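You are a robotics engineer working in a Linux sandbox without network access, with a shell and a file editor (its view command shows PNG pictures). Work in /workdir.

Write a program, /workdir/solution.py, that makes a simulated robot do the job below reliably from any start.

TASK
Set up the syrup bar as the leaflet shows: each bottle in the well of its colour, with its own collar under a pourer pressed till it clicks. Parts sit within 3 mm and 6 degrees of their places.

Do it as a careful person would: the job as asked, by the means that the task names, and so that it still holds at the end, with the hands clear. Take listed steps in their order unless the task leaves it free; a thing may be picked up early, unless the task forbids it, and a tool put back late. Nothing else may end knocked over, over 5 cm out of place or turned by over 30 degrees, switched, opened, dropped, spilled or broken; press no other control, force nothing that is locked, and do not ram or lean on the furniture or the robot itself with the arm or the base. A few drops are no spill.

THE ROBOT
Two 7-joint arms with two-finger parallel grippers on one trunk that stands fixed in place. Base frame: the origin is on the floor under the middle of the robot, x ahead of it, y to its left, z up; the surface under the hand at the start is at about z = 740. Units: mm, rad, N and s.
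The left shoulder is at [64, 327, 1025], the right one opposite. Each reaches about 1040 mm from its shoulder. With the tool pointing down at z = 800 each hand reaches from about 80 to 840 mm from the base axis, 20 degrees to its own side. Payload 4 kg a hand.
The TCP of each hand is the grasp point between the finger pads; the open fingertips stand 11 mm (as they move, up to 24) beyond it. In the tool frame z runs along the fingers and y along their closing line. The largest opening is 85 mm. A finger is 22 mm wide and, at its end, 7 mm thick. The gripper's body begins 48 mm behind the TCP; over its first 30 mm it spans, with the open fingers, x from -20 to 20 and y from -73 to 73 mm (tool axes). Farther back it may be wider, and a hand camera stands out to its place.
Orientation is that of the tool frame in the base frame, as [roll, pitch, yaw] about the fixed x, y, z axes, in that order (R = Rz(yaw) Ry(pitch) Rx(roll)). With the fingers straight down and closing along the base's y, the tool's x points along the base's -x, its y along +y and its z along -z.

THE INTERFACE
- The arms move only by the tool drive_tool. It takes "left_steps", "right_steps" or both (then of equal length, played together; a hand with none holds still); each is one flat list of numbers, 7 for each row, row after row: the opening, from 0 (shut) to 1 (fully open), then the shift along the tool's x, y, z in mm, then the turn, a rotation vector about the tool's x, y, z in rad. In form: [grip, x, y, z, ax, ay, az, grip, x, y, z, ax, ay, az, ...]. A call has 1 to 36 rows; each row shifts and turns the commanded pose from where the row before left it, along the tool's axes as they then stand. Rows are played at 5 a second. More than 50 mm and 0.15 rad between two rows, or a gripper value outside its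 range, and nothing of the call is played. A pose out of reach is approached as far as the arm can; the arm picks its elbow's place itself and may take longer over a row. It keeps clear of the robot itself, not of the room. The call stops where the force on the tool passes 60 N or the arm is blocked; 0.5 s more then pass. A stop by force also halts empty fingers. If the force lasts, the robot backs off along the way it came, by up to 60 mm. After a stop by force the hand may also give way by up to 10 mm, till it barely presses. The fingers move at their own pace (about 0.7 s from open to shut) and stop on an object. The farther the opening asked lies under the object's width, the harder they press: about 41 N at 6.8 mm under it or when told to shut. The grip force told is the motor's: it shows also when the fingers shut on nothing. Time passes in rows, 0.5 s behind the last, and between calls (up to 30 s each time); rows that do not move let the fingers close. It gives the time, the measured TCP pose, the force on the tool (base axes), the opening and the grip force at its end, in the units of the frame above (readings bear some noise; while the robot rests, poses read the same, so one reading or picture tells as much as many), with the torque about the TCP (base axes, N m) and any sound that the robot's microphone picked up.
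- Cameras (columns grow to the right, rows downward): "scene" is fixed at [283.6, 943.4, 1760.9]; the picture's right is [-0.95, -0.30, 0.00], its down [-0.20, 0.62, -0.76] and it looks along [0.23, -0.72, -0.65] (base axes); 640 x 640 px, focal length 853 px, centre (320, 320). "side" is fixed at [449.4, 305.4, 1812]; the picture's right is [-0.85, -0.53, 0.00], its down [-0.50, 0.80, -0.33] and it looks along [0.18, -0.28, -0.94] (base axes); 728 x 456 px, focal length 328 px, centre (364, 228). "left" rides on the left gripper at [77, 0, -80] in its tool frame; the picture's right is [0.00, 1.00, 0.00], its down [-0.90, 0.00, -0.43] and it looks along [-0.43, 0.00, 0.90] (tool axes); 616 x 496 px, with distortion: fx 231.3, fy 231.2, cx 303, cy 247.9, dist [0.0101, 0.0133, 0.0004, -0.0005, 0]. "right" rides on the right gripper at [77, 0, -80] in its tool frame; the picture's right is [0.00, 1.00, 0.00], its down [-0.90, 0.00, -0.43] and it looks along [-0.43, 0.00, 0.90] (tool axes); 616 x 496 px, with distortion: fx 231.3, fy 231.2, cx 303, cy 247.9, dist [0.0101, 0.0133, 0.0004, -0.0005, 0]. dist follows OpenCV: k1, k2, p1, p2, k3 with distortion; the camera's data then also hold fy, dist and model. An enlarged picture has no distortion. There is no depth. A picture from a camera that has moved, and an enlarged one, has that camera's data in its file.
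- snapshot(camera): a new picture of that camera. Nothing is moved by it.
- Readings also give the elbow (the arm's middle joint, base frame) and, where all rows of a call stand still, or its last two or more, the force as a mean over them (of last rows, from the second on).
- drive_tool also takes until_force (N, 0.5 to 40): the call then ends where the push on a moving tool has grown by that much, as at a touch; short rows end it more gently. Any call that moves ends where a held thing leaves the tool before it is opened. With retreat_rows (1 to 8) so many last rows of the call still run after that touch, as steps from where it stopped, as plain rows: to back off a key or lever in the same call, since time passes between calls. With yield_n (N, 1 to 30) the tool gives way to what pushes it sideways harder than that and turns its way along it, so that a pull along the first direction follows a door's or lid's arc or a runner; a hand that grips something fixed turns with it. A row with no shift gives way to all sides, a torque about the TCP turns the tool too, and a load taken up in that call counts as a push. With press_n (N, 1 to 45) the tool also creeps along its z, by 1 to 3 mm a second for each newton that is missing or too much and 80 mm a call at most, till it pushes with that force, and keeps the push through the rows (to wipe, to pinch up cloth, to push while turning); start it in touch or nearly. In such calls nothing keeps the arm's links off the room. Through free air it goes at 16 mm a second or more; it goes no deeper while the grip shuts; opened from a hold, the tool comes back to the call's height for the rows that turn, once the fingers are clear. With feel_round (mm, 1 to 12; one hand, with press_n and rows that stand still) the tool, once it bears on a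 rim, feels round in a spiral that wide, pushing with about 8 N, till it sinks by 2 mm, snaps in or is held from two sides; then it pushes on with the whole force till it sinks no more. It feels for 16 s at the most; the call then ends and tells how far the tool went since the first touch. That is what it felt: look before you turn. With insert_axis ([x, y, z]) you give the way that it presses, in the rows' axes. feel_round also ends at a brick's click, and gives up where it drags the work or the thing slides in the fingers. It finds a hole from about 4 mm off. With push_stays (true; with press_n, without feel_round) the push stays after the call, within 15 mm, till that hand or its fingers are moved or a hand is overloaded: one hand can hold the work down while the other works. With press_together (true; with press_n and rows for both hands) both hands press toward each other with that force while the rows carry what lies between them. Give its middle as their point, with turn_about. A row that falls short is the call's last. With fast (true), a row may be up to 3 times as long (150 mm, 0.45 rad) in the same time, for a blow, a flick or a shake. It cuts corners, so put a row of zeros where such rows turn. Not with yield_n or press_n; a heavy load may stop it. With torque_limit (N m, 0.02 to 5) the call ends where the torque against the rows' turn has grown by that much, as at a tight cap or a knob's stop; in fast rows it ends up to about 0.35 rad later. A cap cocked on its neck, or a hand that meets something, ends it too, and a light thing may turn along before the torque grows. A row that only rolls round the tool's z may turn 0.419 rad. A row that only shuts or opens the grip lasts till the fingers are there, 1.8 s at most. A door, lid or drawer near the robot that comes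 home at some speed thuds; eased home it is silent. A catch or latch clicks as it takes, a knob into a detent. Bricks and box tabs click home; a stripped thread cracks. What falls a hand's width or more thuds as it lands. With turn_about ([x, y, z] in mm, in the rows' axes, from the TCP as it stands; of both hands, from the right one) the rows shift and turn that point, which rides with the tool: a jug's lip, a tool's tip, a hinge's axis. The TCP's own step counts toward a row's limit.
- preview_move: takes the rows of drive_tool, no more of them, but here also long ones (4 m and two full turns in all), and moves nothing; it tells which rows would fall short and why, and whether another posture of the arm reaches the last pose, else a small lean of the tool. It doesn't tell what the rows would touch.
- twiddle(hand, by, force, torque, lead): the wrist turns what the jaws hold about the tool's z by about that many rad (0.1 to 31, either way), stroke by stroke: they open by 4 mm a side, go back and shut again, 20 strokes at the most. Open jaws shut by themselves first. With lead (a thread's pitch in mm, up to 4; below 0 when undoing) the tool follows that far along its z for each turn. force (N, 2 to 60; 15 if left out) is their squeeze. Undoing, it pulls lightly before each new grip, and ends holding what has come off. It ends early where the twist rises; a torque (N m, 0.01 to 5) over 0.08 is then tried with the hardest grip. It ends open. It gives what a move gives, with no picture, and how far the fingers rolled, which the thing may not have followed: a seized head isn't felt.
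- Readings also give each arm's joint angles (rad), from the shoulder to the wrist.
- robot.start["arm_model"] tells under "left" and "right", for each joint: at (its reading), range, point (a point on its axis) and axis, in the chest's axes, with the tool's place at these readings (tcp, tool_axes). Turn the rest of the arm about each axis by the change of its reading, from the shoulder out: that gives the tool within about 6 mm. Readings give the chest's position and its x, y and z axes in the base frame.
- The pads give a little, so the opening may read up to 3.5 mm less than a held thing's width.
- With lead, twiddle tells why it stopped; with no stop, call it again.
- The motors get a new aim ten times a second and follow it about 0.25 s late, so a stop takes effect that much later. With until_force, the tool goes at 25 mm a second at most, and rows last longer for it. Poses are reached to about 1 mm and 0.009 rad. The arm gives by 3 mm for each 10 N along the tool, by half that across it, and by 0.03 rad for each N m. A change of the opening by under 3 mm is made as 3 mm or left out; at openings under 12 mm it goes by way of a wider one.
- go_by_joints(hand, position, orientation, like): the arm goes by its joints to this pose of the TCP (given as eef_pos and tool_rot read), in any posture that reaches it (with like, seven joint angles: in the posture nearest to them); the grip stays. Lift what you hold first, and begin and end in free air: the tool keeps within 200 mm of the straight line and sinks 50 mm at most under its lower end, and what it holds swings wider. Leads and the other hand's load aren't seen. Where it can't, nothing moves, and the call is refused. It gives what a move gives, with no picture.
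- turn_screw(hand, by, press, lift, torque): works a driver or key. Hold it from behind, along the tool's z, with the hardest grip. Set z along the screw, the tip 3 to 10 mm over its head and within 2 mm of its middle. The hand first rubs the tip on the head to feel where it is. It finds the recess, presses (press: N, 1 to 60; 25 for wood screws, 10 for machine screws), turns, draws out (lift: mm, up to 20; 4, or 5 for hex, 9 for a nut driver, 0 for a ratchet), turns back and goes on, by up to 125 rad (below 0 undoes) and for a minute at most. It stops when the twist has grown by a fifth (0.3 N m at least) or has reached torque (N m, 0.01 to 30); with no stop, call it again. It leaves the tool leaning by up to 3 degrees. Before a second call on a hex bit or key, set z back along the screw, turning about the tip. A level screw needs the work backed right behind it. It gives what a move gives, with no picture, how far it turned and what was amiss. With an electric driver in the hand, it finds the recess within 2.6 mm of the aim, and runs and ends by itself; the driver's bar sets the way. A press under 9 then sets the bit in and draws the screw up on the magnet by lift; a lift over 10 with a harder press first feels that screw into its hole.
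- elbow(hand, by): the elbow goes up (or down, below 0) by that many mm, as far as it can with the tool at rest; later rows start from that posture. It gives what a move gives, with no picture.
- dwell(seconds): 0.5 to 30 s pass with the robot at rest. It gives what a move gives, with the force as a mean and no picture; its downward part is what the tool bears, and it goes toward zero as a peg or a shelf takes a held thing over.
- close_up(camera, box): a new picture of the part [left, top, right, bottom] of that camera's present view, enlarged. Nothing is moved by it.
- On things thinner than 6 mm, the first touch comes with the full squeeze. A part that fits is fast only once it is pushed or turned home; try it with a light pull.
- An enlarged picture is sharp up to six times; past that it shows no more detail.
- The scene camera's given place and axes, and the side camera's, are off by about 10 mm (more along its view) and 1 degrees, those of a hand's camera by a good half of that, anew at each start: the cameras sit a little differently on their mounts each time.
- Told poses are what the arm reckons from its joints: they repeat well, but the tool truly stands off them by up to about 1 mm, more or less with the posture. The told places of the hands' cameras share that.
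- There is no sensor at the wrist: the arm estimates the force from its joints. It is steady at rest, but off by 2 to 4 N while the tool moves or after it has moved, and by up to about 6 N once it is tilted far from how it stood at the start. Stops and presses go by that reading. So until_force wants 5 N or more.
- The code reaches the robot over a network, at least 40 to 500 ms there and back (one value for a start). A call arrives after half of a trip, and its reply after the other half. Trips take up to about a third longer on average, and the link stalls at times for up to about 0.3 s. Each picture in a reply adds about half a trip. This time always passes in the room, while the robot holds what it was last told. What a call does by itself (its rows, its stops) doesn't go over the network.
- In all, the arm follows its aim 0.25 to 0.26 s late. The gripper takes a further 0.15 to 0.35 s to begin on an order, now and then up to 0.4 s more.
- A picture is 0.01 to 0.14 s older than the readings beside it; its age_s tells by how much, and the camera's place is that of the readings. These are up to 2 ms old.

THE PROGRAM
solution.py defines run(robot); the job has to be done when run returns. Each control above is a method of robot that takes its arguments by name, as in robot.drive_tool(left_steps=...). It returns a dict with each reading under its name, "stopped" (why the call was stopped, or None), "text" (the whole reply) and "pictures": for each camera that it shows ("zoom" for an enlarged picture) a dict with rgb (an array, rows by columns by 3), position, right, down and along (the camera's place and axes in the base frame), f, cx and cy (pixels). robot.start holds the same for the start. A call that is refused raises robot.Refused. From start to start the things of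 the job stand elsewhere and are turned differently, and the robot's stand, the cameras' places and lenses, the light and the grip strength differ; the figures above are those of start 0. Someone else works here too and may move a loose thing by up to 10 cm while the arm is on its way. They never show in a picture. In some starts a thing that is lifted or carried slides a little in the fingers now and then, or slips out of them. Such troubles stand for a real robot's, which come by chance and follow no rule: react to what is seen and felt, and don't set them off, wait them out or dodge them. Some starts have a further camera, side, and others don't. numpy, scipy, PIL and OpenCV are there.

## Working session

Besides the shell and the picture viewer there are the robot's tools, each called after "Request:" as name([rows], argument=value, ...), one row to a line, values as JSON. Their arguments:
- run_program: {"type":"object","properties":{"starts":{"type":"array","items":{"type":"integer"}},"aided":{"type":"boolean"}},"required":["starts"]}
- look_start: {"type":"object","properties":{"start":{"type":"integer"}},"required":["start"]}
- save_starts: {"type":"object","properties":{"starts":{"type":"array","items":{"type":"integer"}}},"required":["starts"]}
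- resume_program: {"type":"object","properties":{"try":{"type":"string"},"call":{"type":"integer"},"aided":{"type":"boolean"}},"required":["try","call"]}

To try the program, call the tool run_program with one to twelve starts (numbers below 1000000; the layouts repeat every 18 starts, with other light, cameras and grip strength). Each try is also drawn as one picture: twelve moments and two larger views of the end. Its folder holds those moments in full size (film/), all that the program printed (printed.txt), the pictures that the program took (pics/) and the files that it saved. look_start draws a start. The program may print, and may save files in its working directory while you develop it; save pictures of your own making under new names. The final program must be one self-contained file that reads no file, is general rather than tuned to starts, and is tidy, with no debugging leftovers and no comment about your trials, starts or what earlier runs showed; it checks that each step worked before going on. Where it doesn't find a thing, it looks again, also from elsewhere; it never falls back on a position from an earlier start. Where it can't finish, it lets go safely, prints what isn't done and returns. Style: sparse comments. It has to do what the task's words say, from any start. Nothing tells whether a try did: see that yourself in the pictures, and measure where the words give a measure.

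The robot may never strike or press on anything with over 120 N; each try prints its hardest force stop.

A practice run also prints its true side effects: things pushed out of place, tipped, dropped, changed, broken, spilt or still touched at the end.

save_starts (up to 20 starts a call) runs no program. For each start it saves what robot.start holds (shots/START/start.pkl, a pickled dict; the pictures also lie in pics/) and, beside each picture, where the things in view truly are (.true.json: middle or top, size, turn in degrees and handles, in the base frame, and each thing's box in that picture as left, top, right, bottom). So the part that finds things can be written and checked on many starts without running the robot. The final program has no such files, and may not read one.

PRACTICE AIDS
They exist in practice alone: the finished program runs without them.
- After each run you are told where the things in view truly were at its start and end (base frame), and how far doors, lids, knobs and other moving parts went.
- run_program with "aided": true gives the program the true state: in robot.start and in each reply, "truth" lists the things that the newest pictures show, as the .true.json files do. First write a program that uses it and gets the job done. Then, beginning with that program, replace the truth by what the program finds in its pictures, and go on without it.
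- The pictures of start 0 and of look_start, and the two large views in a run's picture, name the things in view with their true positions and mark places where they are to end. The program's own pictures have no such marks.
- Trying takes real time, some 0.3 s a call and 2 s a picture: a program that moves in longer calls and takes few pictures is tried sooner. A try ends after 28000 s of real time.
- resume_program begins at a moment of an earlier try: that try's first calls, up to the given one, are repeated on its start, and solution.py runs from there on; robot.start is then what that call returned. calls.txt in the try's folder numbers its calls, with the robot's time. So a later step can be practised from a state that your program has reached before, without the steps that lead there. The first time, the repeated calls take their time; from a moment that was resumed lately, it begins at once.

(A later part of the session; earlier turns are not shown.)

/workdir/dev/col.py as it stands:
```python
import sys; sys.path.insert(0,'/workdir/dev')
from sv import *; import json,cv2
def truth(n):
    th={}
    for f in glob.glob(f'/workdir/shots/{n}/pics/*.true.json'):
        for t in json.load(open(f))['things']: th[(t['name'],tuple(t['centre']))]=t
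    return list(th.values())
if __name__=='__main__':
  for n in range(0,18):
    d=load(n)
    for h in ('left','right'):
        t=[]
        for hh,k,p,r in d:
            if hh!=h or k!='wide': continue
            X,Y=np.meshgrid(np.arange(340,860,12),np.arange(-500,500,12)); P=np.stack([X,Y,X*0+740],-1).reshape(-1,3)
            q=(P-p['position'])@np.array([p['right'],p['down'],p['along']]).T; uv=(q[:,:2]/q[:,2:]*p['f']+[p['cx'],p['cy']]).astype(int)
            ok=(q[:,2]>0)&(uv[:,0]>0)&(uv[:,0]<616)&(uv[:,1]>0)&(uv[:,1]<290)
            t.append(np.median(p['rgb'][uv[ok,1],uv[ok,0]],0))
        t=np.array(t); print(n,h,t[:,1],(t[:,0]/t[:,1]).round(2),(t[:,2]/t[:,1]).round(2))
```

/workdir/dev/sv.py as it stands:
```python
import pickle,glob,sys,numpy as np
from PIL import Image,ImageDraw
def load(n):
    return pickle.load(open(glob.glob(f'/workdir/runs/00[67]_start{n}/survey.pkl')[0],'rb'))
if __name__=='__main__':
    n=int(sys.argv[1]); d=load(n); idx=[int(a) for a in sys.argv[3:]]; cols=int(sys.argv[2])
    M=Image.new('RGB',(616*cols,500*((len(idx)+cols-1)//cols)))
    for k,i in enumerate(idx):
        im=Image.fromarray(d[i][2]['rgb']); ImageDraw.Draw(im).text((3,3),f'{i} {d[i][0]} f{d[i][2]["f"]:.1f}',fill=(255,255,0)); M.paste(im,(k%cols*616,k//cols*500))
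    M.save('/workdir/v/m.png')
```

Request:
run_program(starts=[47,50,54,55,56,57])

```text
start 47: the program ran to its end; ended at 904 s after 576 calls; force stops 0; side effects: none; picture: runs/037_start47/film.png
truly, at the start (base frame, mm): red syrup bottle middle [509.0, 148.0, 814.0], turned -88.0 degrees; red collar middle [493.0, -191.0, 746.0], turned -119.0 degrees; yellow syrup bottle middle [627.0, 465.0, 814.0], turned -115.0 degrees; yellow collar middle [790.0, -228.0, 746.0], turned 92.0 degrees; green syrup bottle middle [765.0, 363.0, 814.0], turned -63.0 degrees; green collar middle [372.0, -70.0, 746.0], turned -167.0 degrees; purple syrup bottle middle [393.0, 236.0, 814.0], turned 127.0 degrees; purple collar middle [524.0, -34.0, 746.0], turned 97.0 degrees; blue syrup bottle middle [642.0, 299.0, 814.0], turned 59.0 degrees; blue collar middle [397.0, 84.0, 746.0], turned -180.0 degrees; white straw cup middle [714.0, -302.0, 800.0], turned -85.0 degrees; sign post middle [616.0, -420.0, 844.0], turned -79.0 degrees; sign post middle [681.0, -408.0, 844.0], turned -79.0 degrees; pink sign middle [477.0, -326.0, 765.0], turned -178.0 degrees; black pourer middle [891.0, 219.0, 756.0], turned 178.0 degrees; black pourer middle [384.0, 341.0, 756.0], turned 22.0 degrees
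truly, at the end (base frame, mm): red syrup bottle middle [680.0, 179.0, 820.0], turned -88.0 degrees; red collar middle [680.0, 180.0, 874.0], turned -85.0 degrees; yellow syrup bottle middle [680.0, 108.0, 820.0], turned -139.0 degrees; yellow collar middle [680.0, 109.0, 874.0], turned 129.0 degrees; green syrup bottle middle [680.0, 36.0, 820.0], turned -87.0 degrees; green collar middle [680.0, 36.0, 874.0], turned 156.0 degrees; purple syrup bottle middle [679.0, -36.0, 820.0], turned 91.0 degrees; purple collar middle [680.0, -36.0, 874.0], turned 97.0 degrees; blue syrup bottle middle [680.0, -109.0, 820.0], turned 46.0 degrees; blue collar middle [680.0, -109.0, 874.0], turned 156.0 degrees; white straw cup middle [679.0, -180.0, 806.0], turned -49.0 degrees; sign post middle [736.0, 144.0, 850.0], turned -79.0 degrees; sign post middle [736.0, -144.0, 850.0], turned -67.0 degrees; pink sign middle [736.0, 1.0, 961.0], turned 90.0 degrees; black pourer middle [679.0, -36.0, 906.0], turned 180.0 degrees; black pourer middle [680.0, -109.0, 906.0], turned -180.0 degrees
Looking again: the pourer is not where it was.
The syrup bar is set up.

start 50: the program ran to its end; ended at 1088 s after 701 calls; force stops 0; side effects: none; picture: runs/037_start50/film.png
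truly, at the start (base frame, mm): red syrup bottle middle [423.0, 109.0, 814.0], turned -54.0 degrees; red collar middle [559.0, 269.0, 746.0], turned -107.0 degrees; yellow syrup bottle middle [732.0, 247.0, 814.0], turned -92.0 degrees; yellow collar middle [599.0, -233.0, 746.0], turned 121.0 degrees; green syrup bottle middle [821.0, 236.0, 814.0], turned -174.0 degrees; green collar middle [574.0, -149.0, 746.0], turned 42.0 degrees; purple syrup bottle middle [575.0, 361.0, 814.0], turned 178.0 degrees; purple collar middle [549.0, 191.0, 746.0], turned 151.0 degrees; blue syrup bottle middle [661.0, 425.0, 814.0], turned 120.0 degrees; blue collar middle [466.0, 261.0, 746.0], turned -116.0 degrees; white straw cup middle [784.0, -38.0, 800.0], turned 113.0 degrees; sign post middle [538.0, -421.0, 844.0], turned -108.0 degrees; sign post middle [601.0, -441.0, 844.0], turned -108.0 degrees; pink sign middle [774.0, -327.0, 765.0], turned -90.0 degrees; black pourer middle [511.0, -85.0, 756.0], turned 18.0 degrees; black pourer middle [418.0, -153.0, 756.0], turned 37.0 degrees
truly, at the end (base frame, mm): red syrup bottle middle [680.0, 129.0, 820.0], turned -54.0 degrees; red collar middle [679.0, 130.0, 874.0], turned -119.0 degrees; yellow syrup bottle middle [680.0, 58.0, 820.0], turned -104.0 degrees; yellow collar middle [680.0, 58.0, 874.0], turned 128.0 degrees; green syrup bottle middle [680.0, -15.0, 820.0], turned 174.0 degrees; green collar middle [680.0, -15.0, 874.0], turned 41.0 degrees; purple syrup bottle middle [679.0, -86.0, 820.0], turned 178.0 degrees; purple collar middle [680.0, -86.0, 874.0], turned 127.0 degrees; blue syrup bottle middle [681.0, -157.0, 820.0], turned 119.0 degrees; blue collar middle [681.0, -158.0, 874.0], turned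 -140.0 degrees; white straw cup middle [680.0, -230.0, 806.0], turned 113.0 degrees; sign post middle [736.0, 94.0, 850.0], turned -108.0 degrees; sign post middle [736.0, -195.0, 850.0], turned -84.0 degrees; pink sign middle [736.0, -51.0, 961.0], turned 90.0 degrees; black pourer middle [679.0, -86.0, 906.0], turned -162.0 degrees; black pourer middle [680.0, -15.0, 906.0], turned -151.0 degrees
Looking again: the blue bottle slipped out.
Looking again: the green collar is not where it was.
Looking again: the pourer slipped out.
The syrup bar is set up.

start 54: the program ran to its end; ended at 832 s after 536 calls; force stops 0; side effects: none; picture: runs/037_start54/film.png
truly, at the start (base frame, mm): red syrup bottle middle [592.0, 401.0, 814.0], turned 172.0 degrees; red collar middle [406.0, -26.0, 746.0], turned -107.0 degrees; yellow syrup bottle middle [726.0, 210.0, 814.0], turned -117.0 degrees; yellow collar middle [513.0, 179.0, 746.0], turned -40.0 degrees; green syrup bottle middle [682.0, 332.0, 814.0], turned -12.0 degrees; green collar middle [544.0, 64.0, 746.0], turned 39.0 degrees; purple syrup bottle middle [598.0, 209.0, 814.0], turned -128.0 degrees; purple collar middle [428.0, -114.0, 746.0], turned 27.0 degrees; blue syrup bottle middle [485.0, 279.0, 814.0], turned 131.0 degrees; blue collar middle [395.0, -188.0, 746.0], turned -6.0 degrees; white straw cup middle [382.0, -409.0, 800.0], turned 101.0 degrees; sign post middle [696.0, -419.0, 844.0], turned -99.0 degrees; sign post middle [761.0, -429.0, 844.0], turned -99.0 degrees; pink sign middle [595.0, -324.0, 765.0], turned 179.0 degrees; black pourer middle [526.0, -8.0, 756.0], turned -109.0 degrees; black pourer middle [797.0, 91.0, 756.0], turned -11.0 degrees
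truly, at the end (base frame, mm): red syrup bottle middle [680.0, 129.0, 820.0], turned 161.0 degrees; red collar middle [681.0, 130.0, 874.0], turned -95.0 degrees; yellow syrup bottle middle [680.0, 58.0, 820.0], turned -128.0 degrees; yellow collar middle [680.0, 58.0, 874.0], turned 31.0 degrees; green syrup bottle middle [680.0, -15.0, 820.0], turned -37.0 degrees; green collar middle [680.0, -15.0, 874.0], turned 74.0 degrees; purple syrup bottle middle [680.0, -86.0, 820.0], turned -140.0 degrees; purple collar middle [680.0, -86.0, 874.0], turned -22.0 degrees; blue syrup bottle middle [680.0, -158.0, 820.0], turned 107.0 degrees; blue collar middle [681.0, -158.0, 874.0], turned -43.0 degrees; white straw cup middle [680.0, -230.0, 806.0], turned 76.0 degrees; sign post middle [736.0, -194.0, 850.0], turned -86.0 degrees; sign post middle [736.0, 94.0, 850.0], turned -74.0 degrees; pink sign middle [736.0, -50.0, 961.0], turned 90.0 degrees; black pourer middle [680.0, -158.0, 906.0], turned 107.0 degrees; black pourer middle [680.0, 58.0, 906.0], turned -178.0 degrees
The syrup bar is set up.

start 55: the program ran to its end; ended at 1014 s after 626 calls; force stops 0; side effects: none; picture: runs/037_start55/film.png
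truly, at the start (base frame, mm): red syrup bottle middle [622.0, 385.0, 814.0], turned 89.0 degrees; red collar middle [447.0, 285.0, 746.0], turned 167.0 degrees; yellow syrup bottle middle [852.0, 491.0, 814.0], turned -145.0 degrees; yellow collar middle [497.0, -261.0, 746.0], turned 158.0 degrees; green syrup bottle middle [755.0, 385.0, 814.0], turned 108.0 degrees; green collar middle [719.0, 499.0, 746.0], turned 10.0 degrees; purple syrup bottle middle [493.0, 428.0, 814.0], turned 92.0 degrees; purple collar middle [824.0, 165.0, 746.0], turned -26.0 degrees; blue syrup bottle middle [530.0, 325.0, 814.0], turned -138.0 degrees; blue collar middle [393.0, 129.0, 746.0], turned -162.0 degrees; white straw cup middle [541.0, -85.0, 800.0], turned -101.0 degrees; sign post middle [703.0, -364.0, 844.0], turned -100.0 degrees; sign post middle [768.0, -375.0, 844.0], turned -100.0 degrees; pink sign middle [795.0, -148.0, 765.0], turned -99.0 degrees; black pourer middle [778.0, 84.0, 756.0], turned -135.0 degrees; black pourer middle [555.0, 12.0, 756.0], turned -137.0 degrees
truly, at the end (base frame, mm): red syrup bottle middle [680.0, 230.0, 820.0], turned 91.0 degrees; red collar middle [680.0, 229.0, 874.0], turned -144.0 degrees; yellow syrup bottle middle [680.0, 157.0, 820.0], turned -145.0 degrees; yellow collar middle [680.0, 157.0, 874.0], turned -178.0 degrees; green syrup bottle middle [680.0, 85.0, 820.0], turned 97.0 degrees; green collar middle [680.0, 85.0, 874.0], turned -4.0 degrees; purple syrup bottle middle [680.0, 14.0, 820.0], turned 56.0 degrees; purple collar middle [679.0, 14.0, 874.0], turned -39.0 degrees; blue syrup bottle middle [680.0, -58.0, 820.0], turned -126.0 degrees; blue collar middle [680.0, -58.0, 874.0], turned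 -150.0 degrees; white straw cup middle [680.0, -131.0, 806.0], turned -89.0 degrees; sign post middle [736.0, -94.0, 850.0], turned -88.0 degrees; sign post middle [736.0, 194.0, 850.0], turned -88.0 degrees; pink sign middle [736.0, 49.0, 961.0], turned -90.0 degrees; black pourer middle [680.0, 14.0, 906.0], turned 139.0 degrees; black pourer middle [680.0, 230.0, 906.0], turned 109.0 degrees
Looking again: the fingers missed the green collar.
Looking again: the pourer is not where it was.
The syrup bar is set up.

start 56: the program ran to its end; ended at 1057 s after 675 calls; force stops 0; side effects: none; picture: runs/037_start56/film.png
truly, at the start (base frame, mm): red syrup bottle middle [766.0, 213.0, 814.0], turned 96.0 degrees; red collar middle [828.0, 121.0, 746.0], turned -92.0 degrees; yellow syrup bottle middle [553.0, -4.0, 814.0], turned 59.0 degrees; yellow collar middle [802.0, -68.0, 746.0], turned 177.0 degrees; green syrup bottle middle [660.0, 406.0, 814.0], turned -41.0 degrees; green collar middle [702.0, 319.0, 746.0], turned -56.0 degrees; purple syrup bottle middle [902.0, 254.0, 814.0], turned 22.0 degrees; purple collar middle [505.0, 180.0, 746.0], turned 30.0 degrees; blue syrup bottle middle [548.0, 292.0, 814.0], turned -106.0 degrees; blue collar middle [400.0, -201.0, 746.0], turned 83.0 degrees; white straw cup middle [418.0, -457.0, 800.0], turned 7.0 degrees; sign post middle [633.0, -462.0, 844.0], turned -79.0 degrees; sign post middle [698.0, -449.0, 844.0], turned -79.0 degrees; pink sign middle [782.0, -336.0, 765.0], turned 16.0 degrees; black pourer middle [487.0, -158.0, 756.0], turned 25.0 degrees; black pourer middle [402.0, -30.0, 756.0], turned -43.0 degrees
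truly, at the end (base frame, mm): red syrup bottle middle [680.0, 130.0, 820.0], turned 94.0 degrees; red collar middle [681.0, 130.0, 874.0], turned -91.0 degrees; yellow syrup bottle middle [679.0, 58.0, 820.0], turned 72.0 degrees; yellow collar middle [680.0, 58.0, 874.0], turned -146.0 degrees; green syrup bottle middle [680.0, -14.0, 820.0], turned -65.0 degrees; green collar middle [680.0, -13.0, 874.0], turned -81.0 degrees; purple syrup bottle middle [680.0, -87.0, 820.0], turned 19.0 degrees; purple collar middle [681.0, -87.0, 874.0], turned 7.0 degrees; blue syrup bottle middle [681.0, -158.0, 820.0], turned -82.0 degrees; blue collar middle [681.0, -158.0, 874.0], turned 46.0 degrees; white straw cup middle [680.0, -230.0, 806.0], turned -23.0 degrees; sign post middle [736.0, -195.0, 850.0], turned -55.0 degrees; sign post middle [736.0, 94.0, 850.0], turned -67.0 degrees; pink sign middle [736.0, -50.0, 961.0], turned 90.0 degrees; black pourer middle [680.0, 130.0, 906.0], turned 158.0 degrees; black pourer middle [680.0, -87.0, 906.0], turned 157.0 degrees
Looking again: the red bottle slipped out.
Looking again: the green collar is not where it was.
Looking again: the cup slipped out.
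The syrup bar is set up.

start 57: the program ran to its end; ended at 1316 s after 675 calls; force stops 0; side effects: none; picture: runs/037_start57/film.png
truly, at the start (base frame, mm): red syrup bottle middle [575.0, 104.0, 814.0], turned -91.0 degrees; red collar middle [794.0, 108.0, 746.0], turned 78.0 degrees; yellow syrup bottle middle [450.0, 144.0, 814.0], turned -159.0 degrees; yellow collar middle [571.0, -226.0, 746.0], turned 27.0 degrees; green syrup bottle middle [589.0, 350.0, 814.0], turned -93.0 degrees; green collar middle [497.0, 243.0, 746.0], turned -26.0 degrees; purple syrup bottle middle [355.0, -126.0, 814.0], turned 167.0 degrees; purple collar middle [509.0, -308.0, 746.0], turned 177.0 degrees; blue syrup bottle middle [900.0, 122.0, 814.0], turned 60.0 degrees; blue collar middle [493.0, -117.0, 746.0], turned -18.0 degrees; white straw cup middle [857.0, -467.0, 800.0], turned 85.0 degrees; sign post middle [639.0, -518.0, 844.0], turned -116.0 degrees; sign post middle [699.0, -546.0, 844.0], turned -116.0 degrees; pink sign middle [650.0, -445.0, 765.0], turned 0.0 degrees; black pourer middle [477.0, 77.0, 756.0], turned -178.0 degrees; black pourer middle [595.0, -398.0, 756.0], turned 177.0 degrees
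truly, at the end (base frame, mm): red syrup bottle middle [680.0, 29.0, 820.0], turned -87.0 degrees; red collar middle [680.0, 29.0, 874.0], turned 54.0 degrees; yellow syrup bottle middle [680.0, -42.0, 820.0], turned 177.0 degrees; yellow collar middle [681.0, -42.0, 874.0], turned 40.0 degrees; green syrup bottle middle [680.0, -114.0, 820.0], turned -93.0 degrees; green collar middle [680.0, -114.0, 874.0], turned -50.0 degrees; purple syrup bottle middle [680.0, -186.0, 820.0], turned 142.0 degrees; purple collar middle [680.0, -186.0, 874.0], turned 178.0 degrees; blue syrup bottle middle [680.0, -259.0, 820.0], turned 39.0 degrees; blue collar middle [681.0, -259.0, 874.0], turned -31.0 degrees; white straw cup middle [680.0, -329.0, 806.0], turned 145.0 degrees; sign post middle [736.0, -294.0, 850.0], turned -103.0 degrees; sign post middle [736.0, -6.0, 850.0], turned -75.0 degrees; pink sign middle [736.0, -151.0, 961.0], turned -90.0 degrees; black pourer middle [680.0, -42.0, 906.0], turned -109.0 degrees; black pourer middle [680.0, -114.0, 906.0], turned 70.0 degrees
Looking again: the red bottle slipped out.
Looking again: the pourer slipped out.
The syrup bar is set up.
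```

```bash
cd /workdir; md5sum solution.py; ls runs | tail -8; ls runs/037_start47 runs/037_start47/film; for s in 47 50 54 55 56 57; do echo == $s; cat runs/037_start$s/printed.txt; done; head -20 runs/037_start47/calls.txt
```

```text
2f81121f169f8a97306e8687083f8cbd  solution.py
035_start42
036_start42
037_start47
037_start50
037_start54
037_start55
037_start56
037_start57
runs/037_start47:
calls.txt
film
film.png
pics
printed.txt
solution.py

runs/037_start47/film:
00_0s.png
01_33s.png
02_90s.png
03_115s.png
04_166s.png
05_208s.png
06_295s.png
07_366s.png
08_507s.png
09_633s.png
10_833s.png
11_904s.png
== 47
Looking again: the pourer is not where it was.
The syrup bar is set up.
== 50
Looking again: the blue bottle slipped out.
Looking again: the green collar is not where it was.
Looking again: the pourer slipped out.
The syrup bar is set up.
== 54
The syrup bar is set up.
== 55
Looking again: the fingers missed the green collar.
Looking again: the pourer is not where it was.
The syrup bar is set up.
== 56
Looking again: the red bottle slipped out.
Looking again: the green collar is not where it was.
Looking again: the cup slipped out.
The syrup bar is set up.
== 57
Looking again: the red bottle slipped out.
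Looking again: the pourer slipped out.
The syrup bar is set up.
1 1.6 s drive_tool
2 9.6 s go_by_joints
3 11.2 s drive_tool
4 18.7 s go_by_joints
5 18.8 s preview_move
6 20.4 s drive_tool
7 20.5 s close_up
8 20.7 s preview_move
9 22.9 s drive_tool
10 23.0 s close_up
11 23.2 s preview_move
12 26.4 s drive_tool
13 26.5 s close_up
14 26.6 s preview_move
15 29.4 s drive_tool
16 29.6 s close_up
17 29.8 s preview_move
18 33.4 s drive_tool
19 33.5 s close_up
20 33.7 s close_up
```

View /workdir/runs/037_start57/film.png

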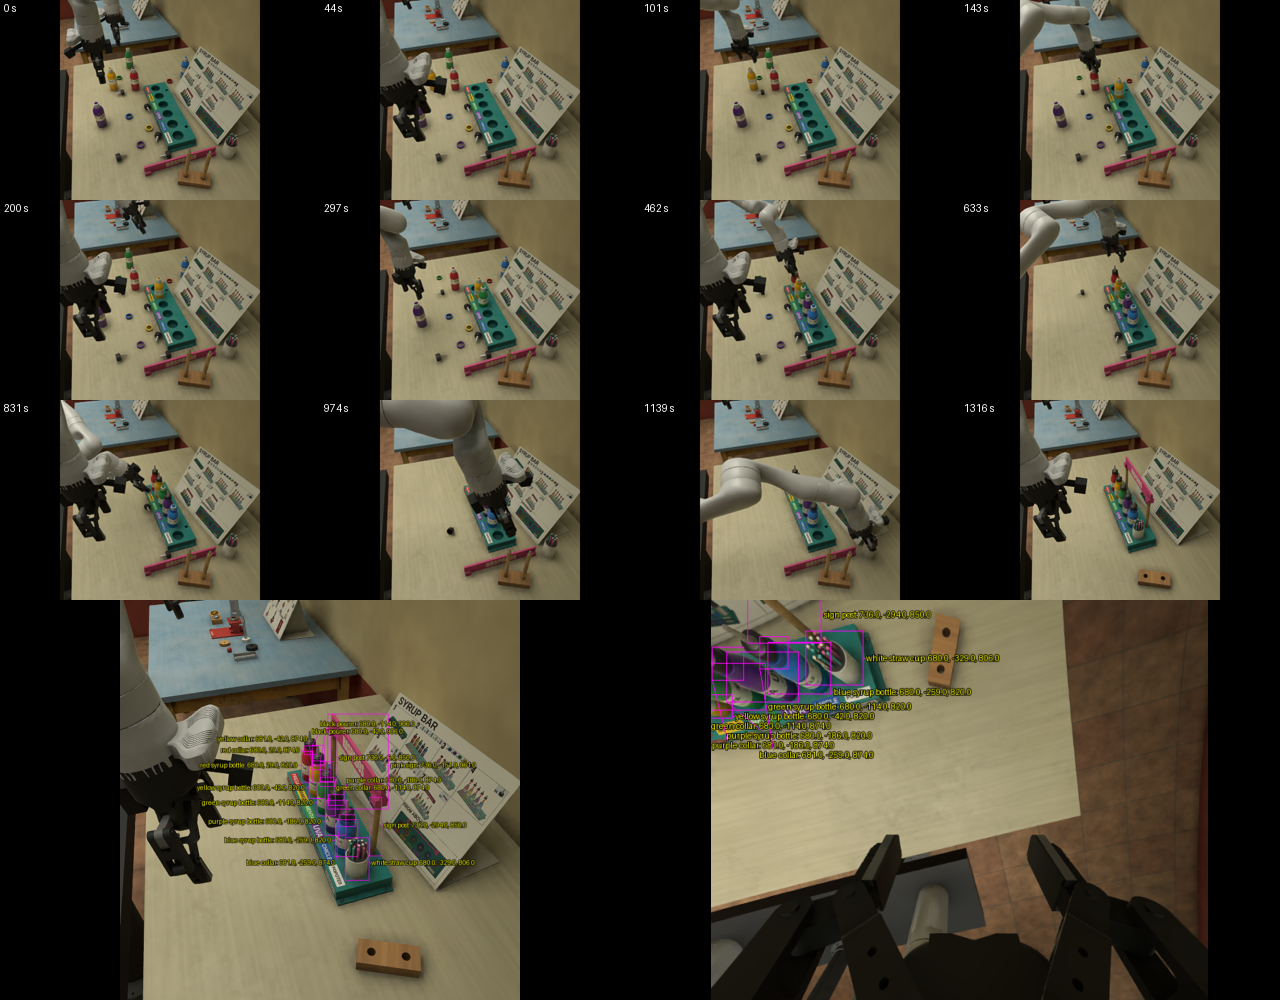

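```bash
cd /workdir; for s in 47 50 54 55 56 57; do d=runs/037_start$s; echo $s $(stat -c '%y' $d/solution.py | cut -c1-19) first-pic $(ls -tr --time-style=full-iso -l $d/pics | sed -n 2p | awk '{print $7}' | cut -c1-8) last-pic $(ls -t --time-style=full-iso -l $d/pics | sed -n 2p | awk '{print $7}' | cut -c1-8) film $(stat -c '%y' $d/film.png | cut -c1-19); done; df -h /workdir | tail -1
python3 - <<'E'
from PIL import Image
import glob
ims=[]
for s in (47,50,54,55,56,57):
    f=sorted(glob.glob(f'/workdir/runs/037_start{s}/film/*.png'))[-1]
    im=Image.open(f); print(s,f,im.size); ims.append(im)
w,h=ims[0].size
m=Image.new('RGB',(3*600,2*600))
for k,im in enumerate(ims):
    W,H=im.size
    m.paste(im.crop((int(W*.3),int(H*.15),int(W*.95),int(H*.8))).resize((600,600),Image.LANCZOS),(600*(k%3),600*(k//3)))
m.save('/workdir/v/ends037.png')
E
```

```text
47 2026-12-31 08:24:36 first-pic 00:00:00 last-pic 00:00:00 film 1970-01-01 00:00:00
50 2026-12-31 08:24:54 first-pic 00:00:00 last-pic 00:00:00 film 1970-01-01 00:00:00
54 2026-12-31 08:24:34 first-pic 00:00:00 last-pic 00:00:00 film 1970-01-01 00:00:00
55 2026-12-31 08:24:35 first-pic 00:00:00 last-pic 00:00:00 film 1970-01-01 00:00:00
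56 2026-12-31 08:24:53 first-pic 00:00:00 last-pic 00:00:00 film 1970-01-01 00:00:00
57 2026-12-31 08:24:36 first-pic 00:00:00 last-pic 00:00:00 film 1970-01-01 00:00:00
/dev/vda        252G  6.9G   75G   9% /
47 /workdir/runs/037_start47/film/11_904s.png (640, 400)
50 /workdir/runs/037_start50/film/11_1088s.png (640, 400)
54 /workdir/runs/037_start54/film/11_832s.png (640, 400)
55 /workdir/runs/037_start55/film/11_1014s.png (640, 400)
56 /workdir/runs/037_start56/film/11_1057s.png (640, 400)
57 /workdir/runs/037_start57/film/11_1316s.png (640, 400)
```

View /workdir/v/ends037.png

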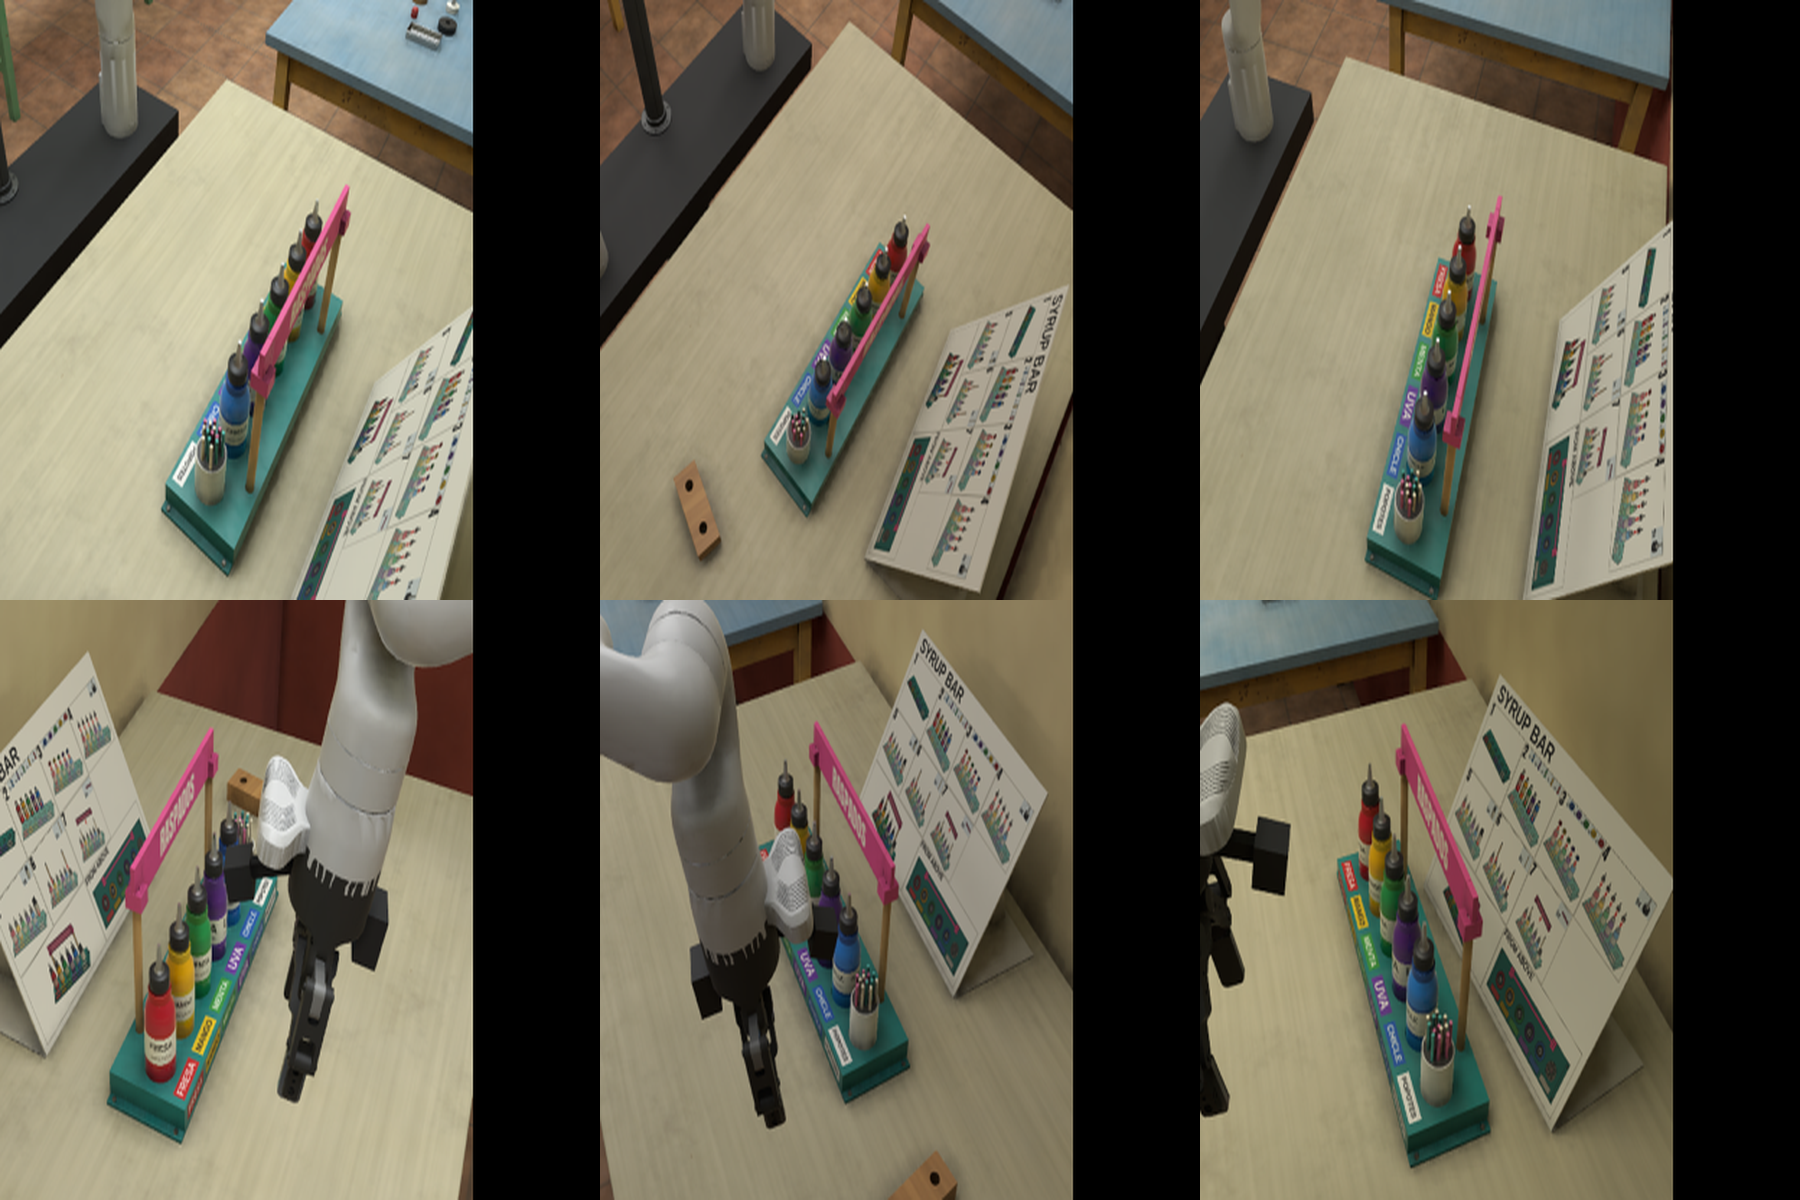

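Request:
run_program(starts=[58,59,60,61,62,63])

```text
start 58: the program ran to its end; ended at 983 s after 606 calls; force stops 0; side effects: none; picture: runs/038_start58/film.png
truly, at the start (base frame, mm): red syrup bottle middle [801.0, 293.0, 814.0], turned -99.0 degrees; red collar middle [404.0, 91.0, 746.0], turned -132.0 degrees; yellow syrup bottle middle [671.0, 321.0, 814.0], turned 4.0 degrees; yellow collar middle [439.0, -162.0, 746.0], turned -100.0 degrees; green syrup bottle middle [505.0, 129.0, 814.0], turned 10.0 degrees; green collar middle [430.0, -5.0, 746.0], turned 66.0 degrees; purple syrup bottle middle [784.0, 116.0, 814.0], turned 46.0 degrees; purple collar middle [566.0, -97.0, 746.0], turned -40.0 degrees; blue syrup bottle middle [588.0, 246.0, 814.0], turned -54.0 degrees; blue collar middle [567.0, 33.0, 746.0], turned 140.0 degrees; white straw cup middle [812.0, -179.0, 800.0], turned -117.0 degrees; sign post middle [615.0, -449.0, 844.0], turned -106.0 degrees; sign post middle [679.0, -468.0, 844.0], turned -106.0 degrees; pink sign middle [724.0, -338.0, 765.0], turned -176.0 degrees; black pourer middle [494.0, 53.0, 756.0], turned 6.0 degrees; black pourer middle [577.0, 161.0, 756.0], turned -95.0 degrees
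truly, at the end (base frame, mm): red syrup bottle middle [680.0, 130.0, 820.0], turned -99.0 degrees; red collar middle [680.0, 131.0, 874.0], turned -84.0 degrees; yellow syrup bottle middle [680.0, 57.0, 820.0], turned -20.0 degrees; yellow collar middle [679.0, 57.0, 874.0], turned -108.0 degrees; green syrup bottle middle [680.0, -15.0, 820.0], turned -2.0 degrees; green collar middle [680.0, -15.0, 874.0], turned 127.0 degrees; purple syrup bottle middle [680.0, -86.0, 820.0], turned 34.0 degrees; purple collar middle [680.0, -85.0, 874.0], turned -4.0 degrees; blue syrup bottle middle [680.0, -158.0, 820.0], turned -78.0 degrees; blue collar middle [680.0, -158.0, 874.0], turned 129.0 degrees; white straw cup middle [680.0, -230.0, 806.0], turned -93.0 degrees; sign post middle [736.0, -194.0, 850.0], turned -82.0 degrees; sign post middle [736.0, 94.0, 850.0], turned -94.0 degrees; pink sign middle [736.0, -51.0, 961.0], turned 90.0 degrees; black pourer middle [680.0, -158.0, 906.0], turned -168.0 degrees; black pourer middle [680.0, 57.0, 906.0], turned 157.0 degrees
Looking again: the fingers missed the yellow collar.
The syrup bar is set up.

start 59: the program ran to its end; ended at 930 s after 529 calls; force stops 0; side effects: none; picture: runs/038_start59/film.png
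truly, at the start (base frame, mm): red syrup bottle middle [678.0, 412.0, 814.0], turned 84.0 degrees; red collar middle [526.0, 187.0, 746.0], turned 127.0 degrees; yellow syrup bottle middle [681.0, 493.0, 814.0], turned 16.0 degrees; yellow collar middle [867.0, -161.0, 746.0], turned -97.0 degrees; green syrup bottle middle [763.0, 363.0, 814.0], turned 77.0 degrees; green collar middle [438.0, -25.0, 746.0], turned -11.0 degrees; purple syrup bottle middle [652.0, 310.0, 814.0], turned 79.0 degrees; purple collar middle [460.0, 331.0, 746.0], turned -109.0 degrees; blue syrup bottle middle [427.0, 185.0, 814.0], turned 116.0 degrees; blue collar middle [787.0, -116.0, 746.0], turned 40.0 degrees; white straw cup middle [424.0, -146.0, 800.0], turned -132.0 degrees; sign post middle [605.0, -363.0, 844.0], turned -62.0 degrees; sign post middle [663.0, -331.0, 844.0], turned -62.0 degrees; pink sign middle [750.0, -256.0, 765.0], turned -178.0 degrees; black pourer middle [777.0, 237.0, 756.0], turned -177.0 degrees; black pourer middle [811.0, 168.0, 756.0], turned 173.0 degrees
truly, at the end (base frame, mm): red syrup bottle middle [680.0, 231.0, 820.0], turned 84.0 degrees; red collar middle [680.0, 230.0, 874.0], turned 125.0 degrees; yellow syrup bottle middle [680.0, 159.0, 820.0], turned -8.0 degrees; yellow collar middle [680.0, 158.0, 874.0], turned -71.0 degrees; green syrup bottle middle [680.0, 86.0, 820.0], turned 66.0 degrees; green collar middle [680.0, 86.0, 874.0], turned -1.0 degrees; purple syrup bottle middle [679.0, 14.0, 820.0], turned 55.0 degrees; purple collar middle [679.0, 14.0, 874.0], turned -131.0 degrees; blue syrup bottle middle [680.0, -58.0, 820.0], turned 92.0 degrees; blue collar middle [680.0, -58.0, 874.0], turned 66.0 degrees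; white straw cup middle [680.0, -131.0, 806.0], turned -110.0 degrees; sign post middle [736.0, 193.0, 850.0], turned -74.0 degrees; sign post middle [736.0, -95.0, 850.0], turned -49.0 degrees; pink sign middle [736.0, 50.0, 961.0], turned 90.0 degrees; black pourer middle [680.0, 86.0, 906.0], turned -169.0 degrees; black pourer middle [680.0, 159.0, 906.0], turned -136.0 degrees
The syrup bar is set up.

start 60: the program ran to its end; ended at 1092 s after 654 calls; force stops 0; side effects: none; picture: runs/038_start60/film.png
truly, at the start (base frame, mm): red syrup bottle middle [729.0, 435.0, 814.0], turned 85.0 degrees; red collar middle [565.0, -198.0, 746.0], turned -50.0 degrees; yellow syrup bottle middle [814.0, 243.0, 814.0], turned -136.0 degrees; yellow collar middle [841.0, 53.0, 746.0], turned -149.0 degrees; green syrup bottle middle [529.0, 278.0, 814.0], turned -96.0 degrees; green collar middle [542.0, -63.0, 746.0], turned -119.0 degrees; purple syrup bottle middle [661.0, 266.0, 814.0], turned -125.0 degrees; purple collar middle [821.0, -7.0, 746.0], turned 172.0 degrees; blue syrup bottle middle [537.0, 196.0, 814.0], turned -106.0 degrees; blue collar middle [813.0, -179.0, 746.0], turned 63.0 degrees; white straw cup middle [377.0, 51.0, 800.0], turned -39.0 degrees; sign post middle [547.0, -461.0, 844.0], turned -92.0 degrees; sign post middle [613.0, -463.0, 844.0], turned -92.0 degrees; pink sign middle [684.0, -375.0, 765.0], turned 3.0 degrees; black pourer middle [762.0, 337.0, 756.0], turned 4.0 degrees; black pourer middle [539.0, 33.0, 756.0], turned 6.0 degrees
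truly, at the end (base frame, mm): red syrup bottle middle [680.0, 130.0, 820.0], turned 71.0 degrees; red collar middle [679.0, 130.0, 874.0], turned -45.0 degrees; yellow syrup bottle middle [680.0, 58.0, 820.0], turned -146.0 degrees; yellow collar middle [681.0, 57.0, 874.0], turned -136.0 degrees; green syrup bottle middle [680.0, -15.0, 820.0], turned -109.0 degrees; green collar middle [680.0, -15.0, 874.0], turned -119.0 degrees; purple syrup bottle middle [680.0, -87.0, 820.0], turned -136.0 degrees; purple collar middle [680.0, -87.0, 874.0], turned -176.0 degrees; blue syrup bottle middle [679.0, -159.0, 820.0], turned -130.0 degrees; blue collar middle [679.0, -159.0, 874.0], turned 60.0 degrees; white straw cup middle [680.0, -231.0, 806.0], turned -40.0 degrees; sign post middle [736.0, 94.0, 850.0], turned -92.0 degrees; sign post middle [736.0, -194.0, 850.0], turned -68.0 degrees; pink sign middle [736.0, -50.0, 961.0], turned -90.0 degrees; black pourer middle [680.0, -15.0, 906.0], turned 164.0 degrees; black pourer middle [680.0, 58.0, 906.0], turned -156.0 degrees
Looking again: the red bottle slipped out.
Looking again: the fingers missed the red collar.
The syrup bar is set up.

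start 61: the program ran to its end; ended at 950 s after 553 calls; force stops 0; side effects: none; picture: runs/038_start61/film.png
truly, at the start (base frame, mm): red syrup bottle middle [458.0, 11.0, 814.0], turned 3.0 degrees; red collar middle [700.0, 290.0, 746.0], turned -112.0 degrees; yellow syrup bottle middle [806.0, 79.0, 814.0], turned 94.0 degrees; yellow collar middle [377.0, -177.0, 746.0], turned 125.0 degrees; green syrup bottle middle [533.0, 382.0, 814.0], turned 38.0 degrees; green collar middle [787.0, 343.0, 746.0], turned -120.0 degrees; purple syrup bottle middle [693.0, 427.0, 814.0], turned -3.0 degrees; purple collar middle [763.0, 254.0, 746.0], turned 31.0 degrees; blue syrup bottle middle [561.0, 186.0, 814.0], turned 23.0 degrees; blue collar middle [536.0, -274.0, 746.0], turned 108.0 degrees; white straw cup middle [820.0, -258.0, 800.0], turned -50.0 degrees; sign post middle [651.0, -428.0, 844.0], turned -92.0 degrees; sign post middle [717.0, -430.0, 844.0], turned -92.0 degrees; pink sign middle [585.0, -521.0, 765.0], turned -8.0 degrees; black pourer middle [800.0, 164.0, 756.0], turned -47.0 degrees; black pourer middle [446.0, -194.0, 756.0], turned -85.0 degrees
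truly, at the end (base frame, mm): red syrup bottle middle [680.0, 130.0, 820.0], turned 15.0 degrees; red collar middle [680.0, 130.0, 874.0], turned -113.0 degrees; yellow syrup bottle middle [680.0, 58.0, 820.0], turned 95.0 degrees; yellow collar middle [680.0, 58.0, 874.0], turned 148.0 degrees; green syrup bottle middle [680.0, -14.0, 820.0], turned 14.0 degrees; green collar middle [680.0, -14.0, 874.0], turned -143.0 degrees; purple syrup bottle middle [680.0, -87.0, 820.0], turned -39.0 degrees; purple collar middle [680.0, -87.0, 874.0], turned 32.0 degrees; blue syrup bottle middle [680.0, -158.0, 820.0], turned -1.0 degrees; blue collar middle [680.0, -158.0, 874.0], turned 97.0 degrees; white straw cup middle [680.0, -231.0, 806.0], turned -26.0 degrees; sign post middle [736.0, 94.0, 850.0], turned -92.0 degrees; sign post middle [736.0, -194.0, 850.0], turned -81.0 degrees; pink sign middle [735.0, -51.0, 961.0], turned -90.0 degrees; black pourer middle [680.0, -14.0, 906.0], turned 160.0 degrees; black pourer middle [680.0, 58.0, 906.0], turned 168.0 degrees
The syrup bar is set up.

start 62: the program ran to its end; ended at 842 s after 550 calls; force stops 0; side effects: none; picture: runs/038_start62/film.png
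truly, at the start (base frame, mm): red syrup bottle middle [723.0, 260.0, 814.0], turned 156.0 degrees; red collar middle [534.0, 30.0, 746.0], turned 109.0 degrees; yellow syrup bottle middle [784.0, 85.0, 814.0], turned -153.0 degrees; yellow collar middle [830.0, -46.0, 746.0], turned 114.0 degrees; green syrup bottle middle [604.0, 252.0, 814.0], turned -128.0 degrees; green collar middle [459.0, -11.0, 746.0], turned -84.0 degrees; purple syrup bottle middle [721.0, 184.0, 814.0], turned -3.0 degrees; purple collar middle [803.0, 227.0, 746.0], turned 24.0 degrees; blue syrup bottle middle [732.0, 392.0, 814.0], turned 6.0 degrees; blue collar middle [430.0, -236.0, 746.0], turned -9.0 degrees; white straw cup middle [798.0, -275.0, 800.0], turned 85.0 degrees; sign post middle [507.0, -427.0, 844.0], turned -56.0 degrees; sign post middle [561.0, -390.0, 844.0], turned -56.0 degrees; pink sign middle [657.0, -590.0, 765.0], turned -178.0 degrees; black pourer middle [460.0, 116.0, 756.0], turned 104.0 degrees; black pourer middle [592.0, -53.0, 756.0], turned -40.0 degrees
truly, at the end (base frame, mm): red syrup bottle middle [680.0, 80.0, 820.0], turned 143.0 degrees; red collar middle [680.0, 79.0, 874.0], turned 115.0 degrees; yellow syrup bottle middle [680.0, 9.0, 820.0], turned -153.0 degrees; yellow collar middle [680.0, 9.0, 874.0], turned 101.0 degrees; green syrup bottle middle [680.0, -64.0, 820.0], turned -127.0 degrees; green collar middle [680.0, -63.0, 874.0], turned -36.0 degrees; purple syrup bottle middle [680.0, -136.0, 820.0], turned -28.0 degrees; purple collar middle [679.0, -137.0, 874.0], turned 0.0 degrees; blue syrup bottle middle [680.0, -208.0, 820.0], turned -7.0 degrees; blue collar middle [680.0, -208.0, 874.0], turned 38.0 degrees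; white straw cup middle [680.0, -280.0, 806.0], turned 109.0 degrees; sign post middle [736.0, 43.0, 850.0], turned -56.0 degrees; sign post middle [736.0, -244.0, 850.0], turned -55.0 degrees; pink sign middle [735.0, -100.0, 961.0], turned -90.0 degrees; black pourer middle [680.0, -64.0, 906.0], turned 132.0 degrees; black pourer middle [680.0, 9.0, 906.0], turned 155.0 degrees
Looking again: the fingers missed the red collar.
The syrup bar is set up.

start 63: the program ran to its end; ended at 1103 s after 628 calls; force stops 0; side effects: none; picture: runs/038_start63/film.png
truly, at the start (base frame, mm): red syrup bottle middle [639.0, 340.0, 814.0], turned -55.0 degrees; red collar middle [822.0, -149.0, 746.0], turned 180.0 degrees; yellow syrup bottle middle [780.0, 97.0, 814.0], turned 86.0 degrees; yellow collar middle [415.0, 99.0, 746.0], turned 167.0 degrees; green syrup bottle middle [762.0, 386.0, 814.0], turned 123.0 degrees; green collar middle [481.0, 33.0, 746.0], turned 120.0 degrees; purple syrup bottle middle [541.0, -146.0, 814.0], turned 166.0 degrees; purple collar middle [558.0, 9.0, 746.0], turned 63.0 degrees; blue syrup bottle middle [819.0, 178.0, 814.0], turned -11.0 degrees; blue collar middle [520.0, 96.0, 746.0], turned -94.0 degrees; white straw cup middle [548.0, -271.0, 800.0], turned -153.0 degrees; sign post middle [540.0, -484.0, 844.0], turned -92.0 degrees; sign post middle [606.0, -485.0, 844.0], turned -92.0 degrees; pink sign middle [706.0, -402.0, 765.0], turned 6.0 degrees; black pourer middle [565.0, 188.0, 756.0], turned 104.0 degrees; black pourer middle [795.0, -38.0, 756.0], turned -38.0 degrees
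truly, at the end (base frame, mm): red syrup bottle middle [680.0, 80.0, 820.0], turned -67.0 degrees; red collar middle [680.0, 80.0, 874.0], turned -156.0 degrees; yellow syrup bottle middle [680.0, 8.0, 820.0], turned 84.0 degrees; yellow collar middle [680.0, 9.0, 874.0], turned -169.0 degrees; green syrup bottle middle [680.0, -64.0, 820.0], turned 100.0 degrees; green collar middle [680.0, -64.0, 874.0], turned 144.0 degrees; purple syrup bottle middle [680.0, -136.0, 820.0], turned 166.0 degrees; purple collar middle [681.0, -136.0, 874.0], turned 50.0 degrees; blue syrup bottle middle [680.0, -208.0, 820.0], turned -35.0 degrees; blue collar middle [680.0, -208.0, 874.0], turned -63.0 degrees; white straw cup middle [680.0, -280.0, 806.0], turned -153.0 degrees; sign post middle [736.0, 44.0, 850.0], turned -92.0 degrees; sign post middle [736.0, -244.0, 850.0], turned -80.0 degrees; pink sign middle [736.0, -101.0, 961.0], turned -90.0 degrees; black pourer middle [680.0, -208.0, 906.0], turned 174.0 degrees; black pourer middle [680.0, 8.0, 906.0], turned 130.0 degrees
Looking again: the fingers missed the blue collar.
The syrup bar is set up.
```

```bash
cd /workdir; md5sum solution.py runs/03[78]_*/solution.py | awk '{print $1}' | sort | uniq -c; ls runs/038_start58/pics | head -8; ls runs/038_start58/pics | wc -l; cat runs/038_start58/pics/$(ls runs/038_start58/pics | grep json | sed -n 5p) | head -40; grep -c "" runs/038_start58/calls.txt; awk '{print $4}' runs/038_start58/calls.txt | sort | uniq -c; sed -n 1,40p dev/lib.py
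python3 - <<'E'
from PIL import Image
import glob
m=Image.new('RGB',(3*600,2*600))
for k,s in enumerate((58,59,60,61,62,63)):
    f=sorted(glob.glob(f'/workdir/runs/038_start{s}/film/*.png'))[-1]
    im=Image.open(f)
    m.paste(im.crop((170,50,470,350)).resize((600,600),Image.LANCZOS),(600*(k%3),600*(k//3)))
m.save('/workdir/v/ends038.png')
E
```

```text
     13 2f81121f169f8a97306e8687083f8cbd
000_left.json
000_left.png
000_right.json
000_right.png
000_scene.json
000_scene.png
000_side.json
000_side.png
244
{"position": [452.8, 419.6, 1217.1], "right": [-0.0046, -1.0, 0.0053], "down": [-0.9842, 0.0054, 0.177], "along": [-0.1771, -0.0044, -0.9841], "f": 239.6, "cx": 305.7, "cy": 250.4, "age_s": 0.044}606
    118 close_up
    395 drive_tool
      3 go_by_joints
     90 preview_move
import sys,glob; sys.path.insert(0,'/workdir/dev')
for _f in sorted(glob.glob('/workdir/src/*.py')): exec(compile(open(_f).read(),_f,'exec'))
from sv import load
from col import truth
import pickle,time
from PIL import Image,ImageDraw
np.set_printoptions(suppress=True,linewidth=200,precision=2,legacy='1.25')
def notes(r): return ""
def reading_pose(r,h): return pose(Rotation.from_euler('xyz',r[h+'_tool_rot']).as_matrix(),r[h+'_eef_pos'])
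def survey(n):
    eyes={h:Eye() for h in('left','right')}
    return eyes,[View(p,eyes[h],reading_pose(r,h),r[h+'_finger_gap']) for h,k,p,r in load(n)]
def sheet(ims,cols,f='/workdir/v/m.png'):
    ims=[np.ascontiguousarray(i if i.ndim==3 else np.dstack([i]*3)).clip(0,255).astype(np.uint8) for i in ims]
    h=max(i.shape[0] for i in ims); w=max(i.shape[1] for i in ims); M=np.zeros((h*((len(ims)+cols-1)//cols),w*cols,3),np.uint8)
    for k,i in enumerate(ims): M[k//cols*h:k//cols*h+i.shape[0],k%cols*w:k%cols*w+i.shape[1]]=i
    Image.fromarray(M).save(f)
def calibrated(n):
    eyes,vs=survey(n); R,c=pickle.load(open('/workdir/dev/cal.pkl','rb'))[n]
    for h in eyes: eyes[h].mount,eyes[h].gain=c[h]
    return R,eyes,vs
import json
def runview(run,num,eye,gap=85):
    f=glob.glob(f'/workdir/runs/{run:03d}_*/pics/{num:03d}_*.png')[0]; d=json.load(open(f[:-4]+'.json')); d['rgb']=np.array(Image.open(f).convert('RGB'))
    ax=Rotation.from_matrix([d['right'],d['down'],d['along']]).as_matrix(); Rt=ax.T@CAMERA_AXES
    return View(d,eye,pose(Rt,np.array(d['position'])-Rt@CAMERA_AT),gap)
def overlay(v,items,k=1,hand=True):
    im=cv2.resize((v.map('rgb')*170).clip(0,255).astype(np.uint8),None,fx=k,fy=k,interpolation=cv2.INTER_CUBIC)
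    if hand:
        cs,_=cv2.findContours(v.map('hand').astype(np.uint8),cv2.RETR_LIST,cv2.CHAIN_APPROX_NONE); cv2.drawContours(im,[c*k for c in cs],-1,(255,128,0),1)
    for p,F in items:
        for pts,nn,st in outline(v,p,F,v.map('hand')):
            for u in (v.project(pts)+.5)*k-.5: cv2.circle(im,tuple(np.round(u*16).astype(int).tolist()),14,(0,255,255) if st!='steel' else (255,0,255),-1,cv2.LINE_AA,4)
    return im
VERBOSE=[0]
def log(*a):
    if VERBOSE[0]: print(*a)
def keep(v): pass
def count_call(r): pass
def note_fit(*a): pass
```

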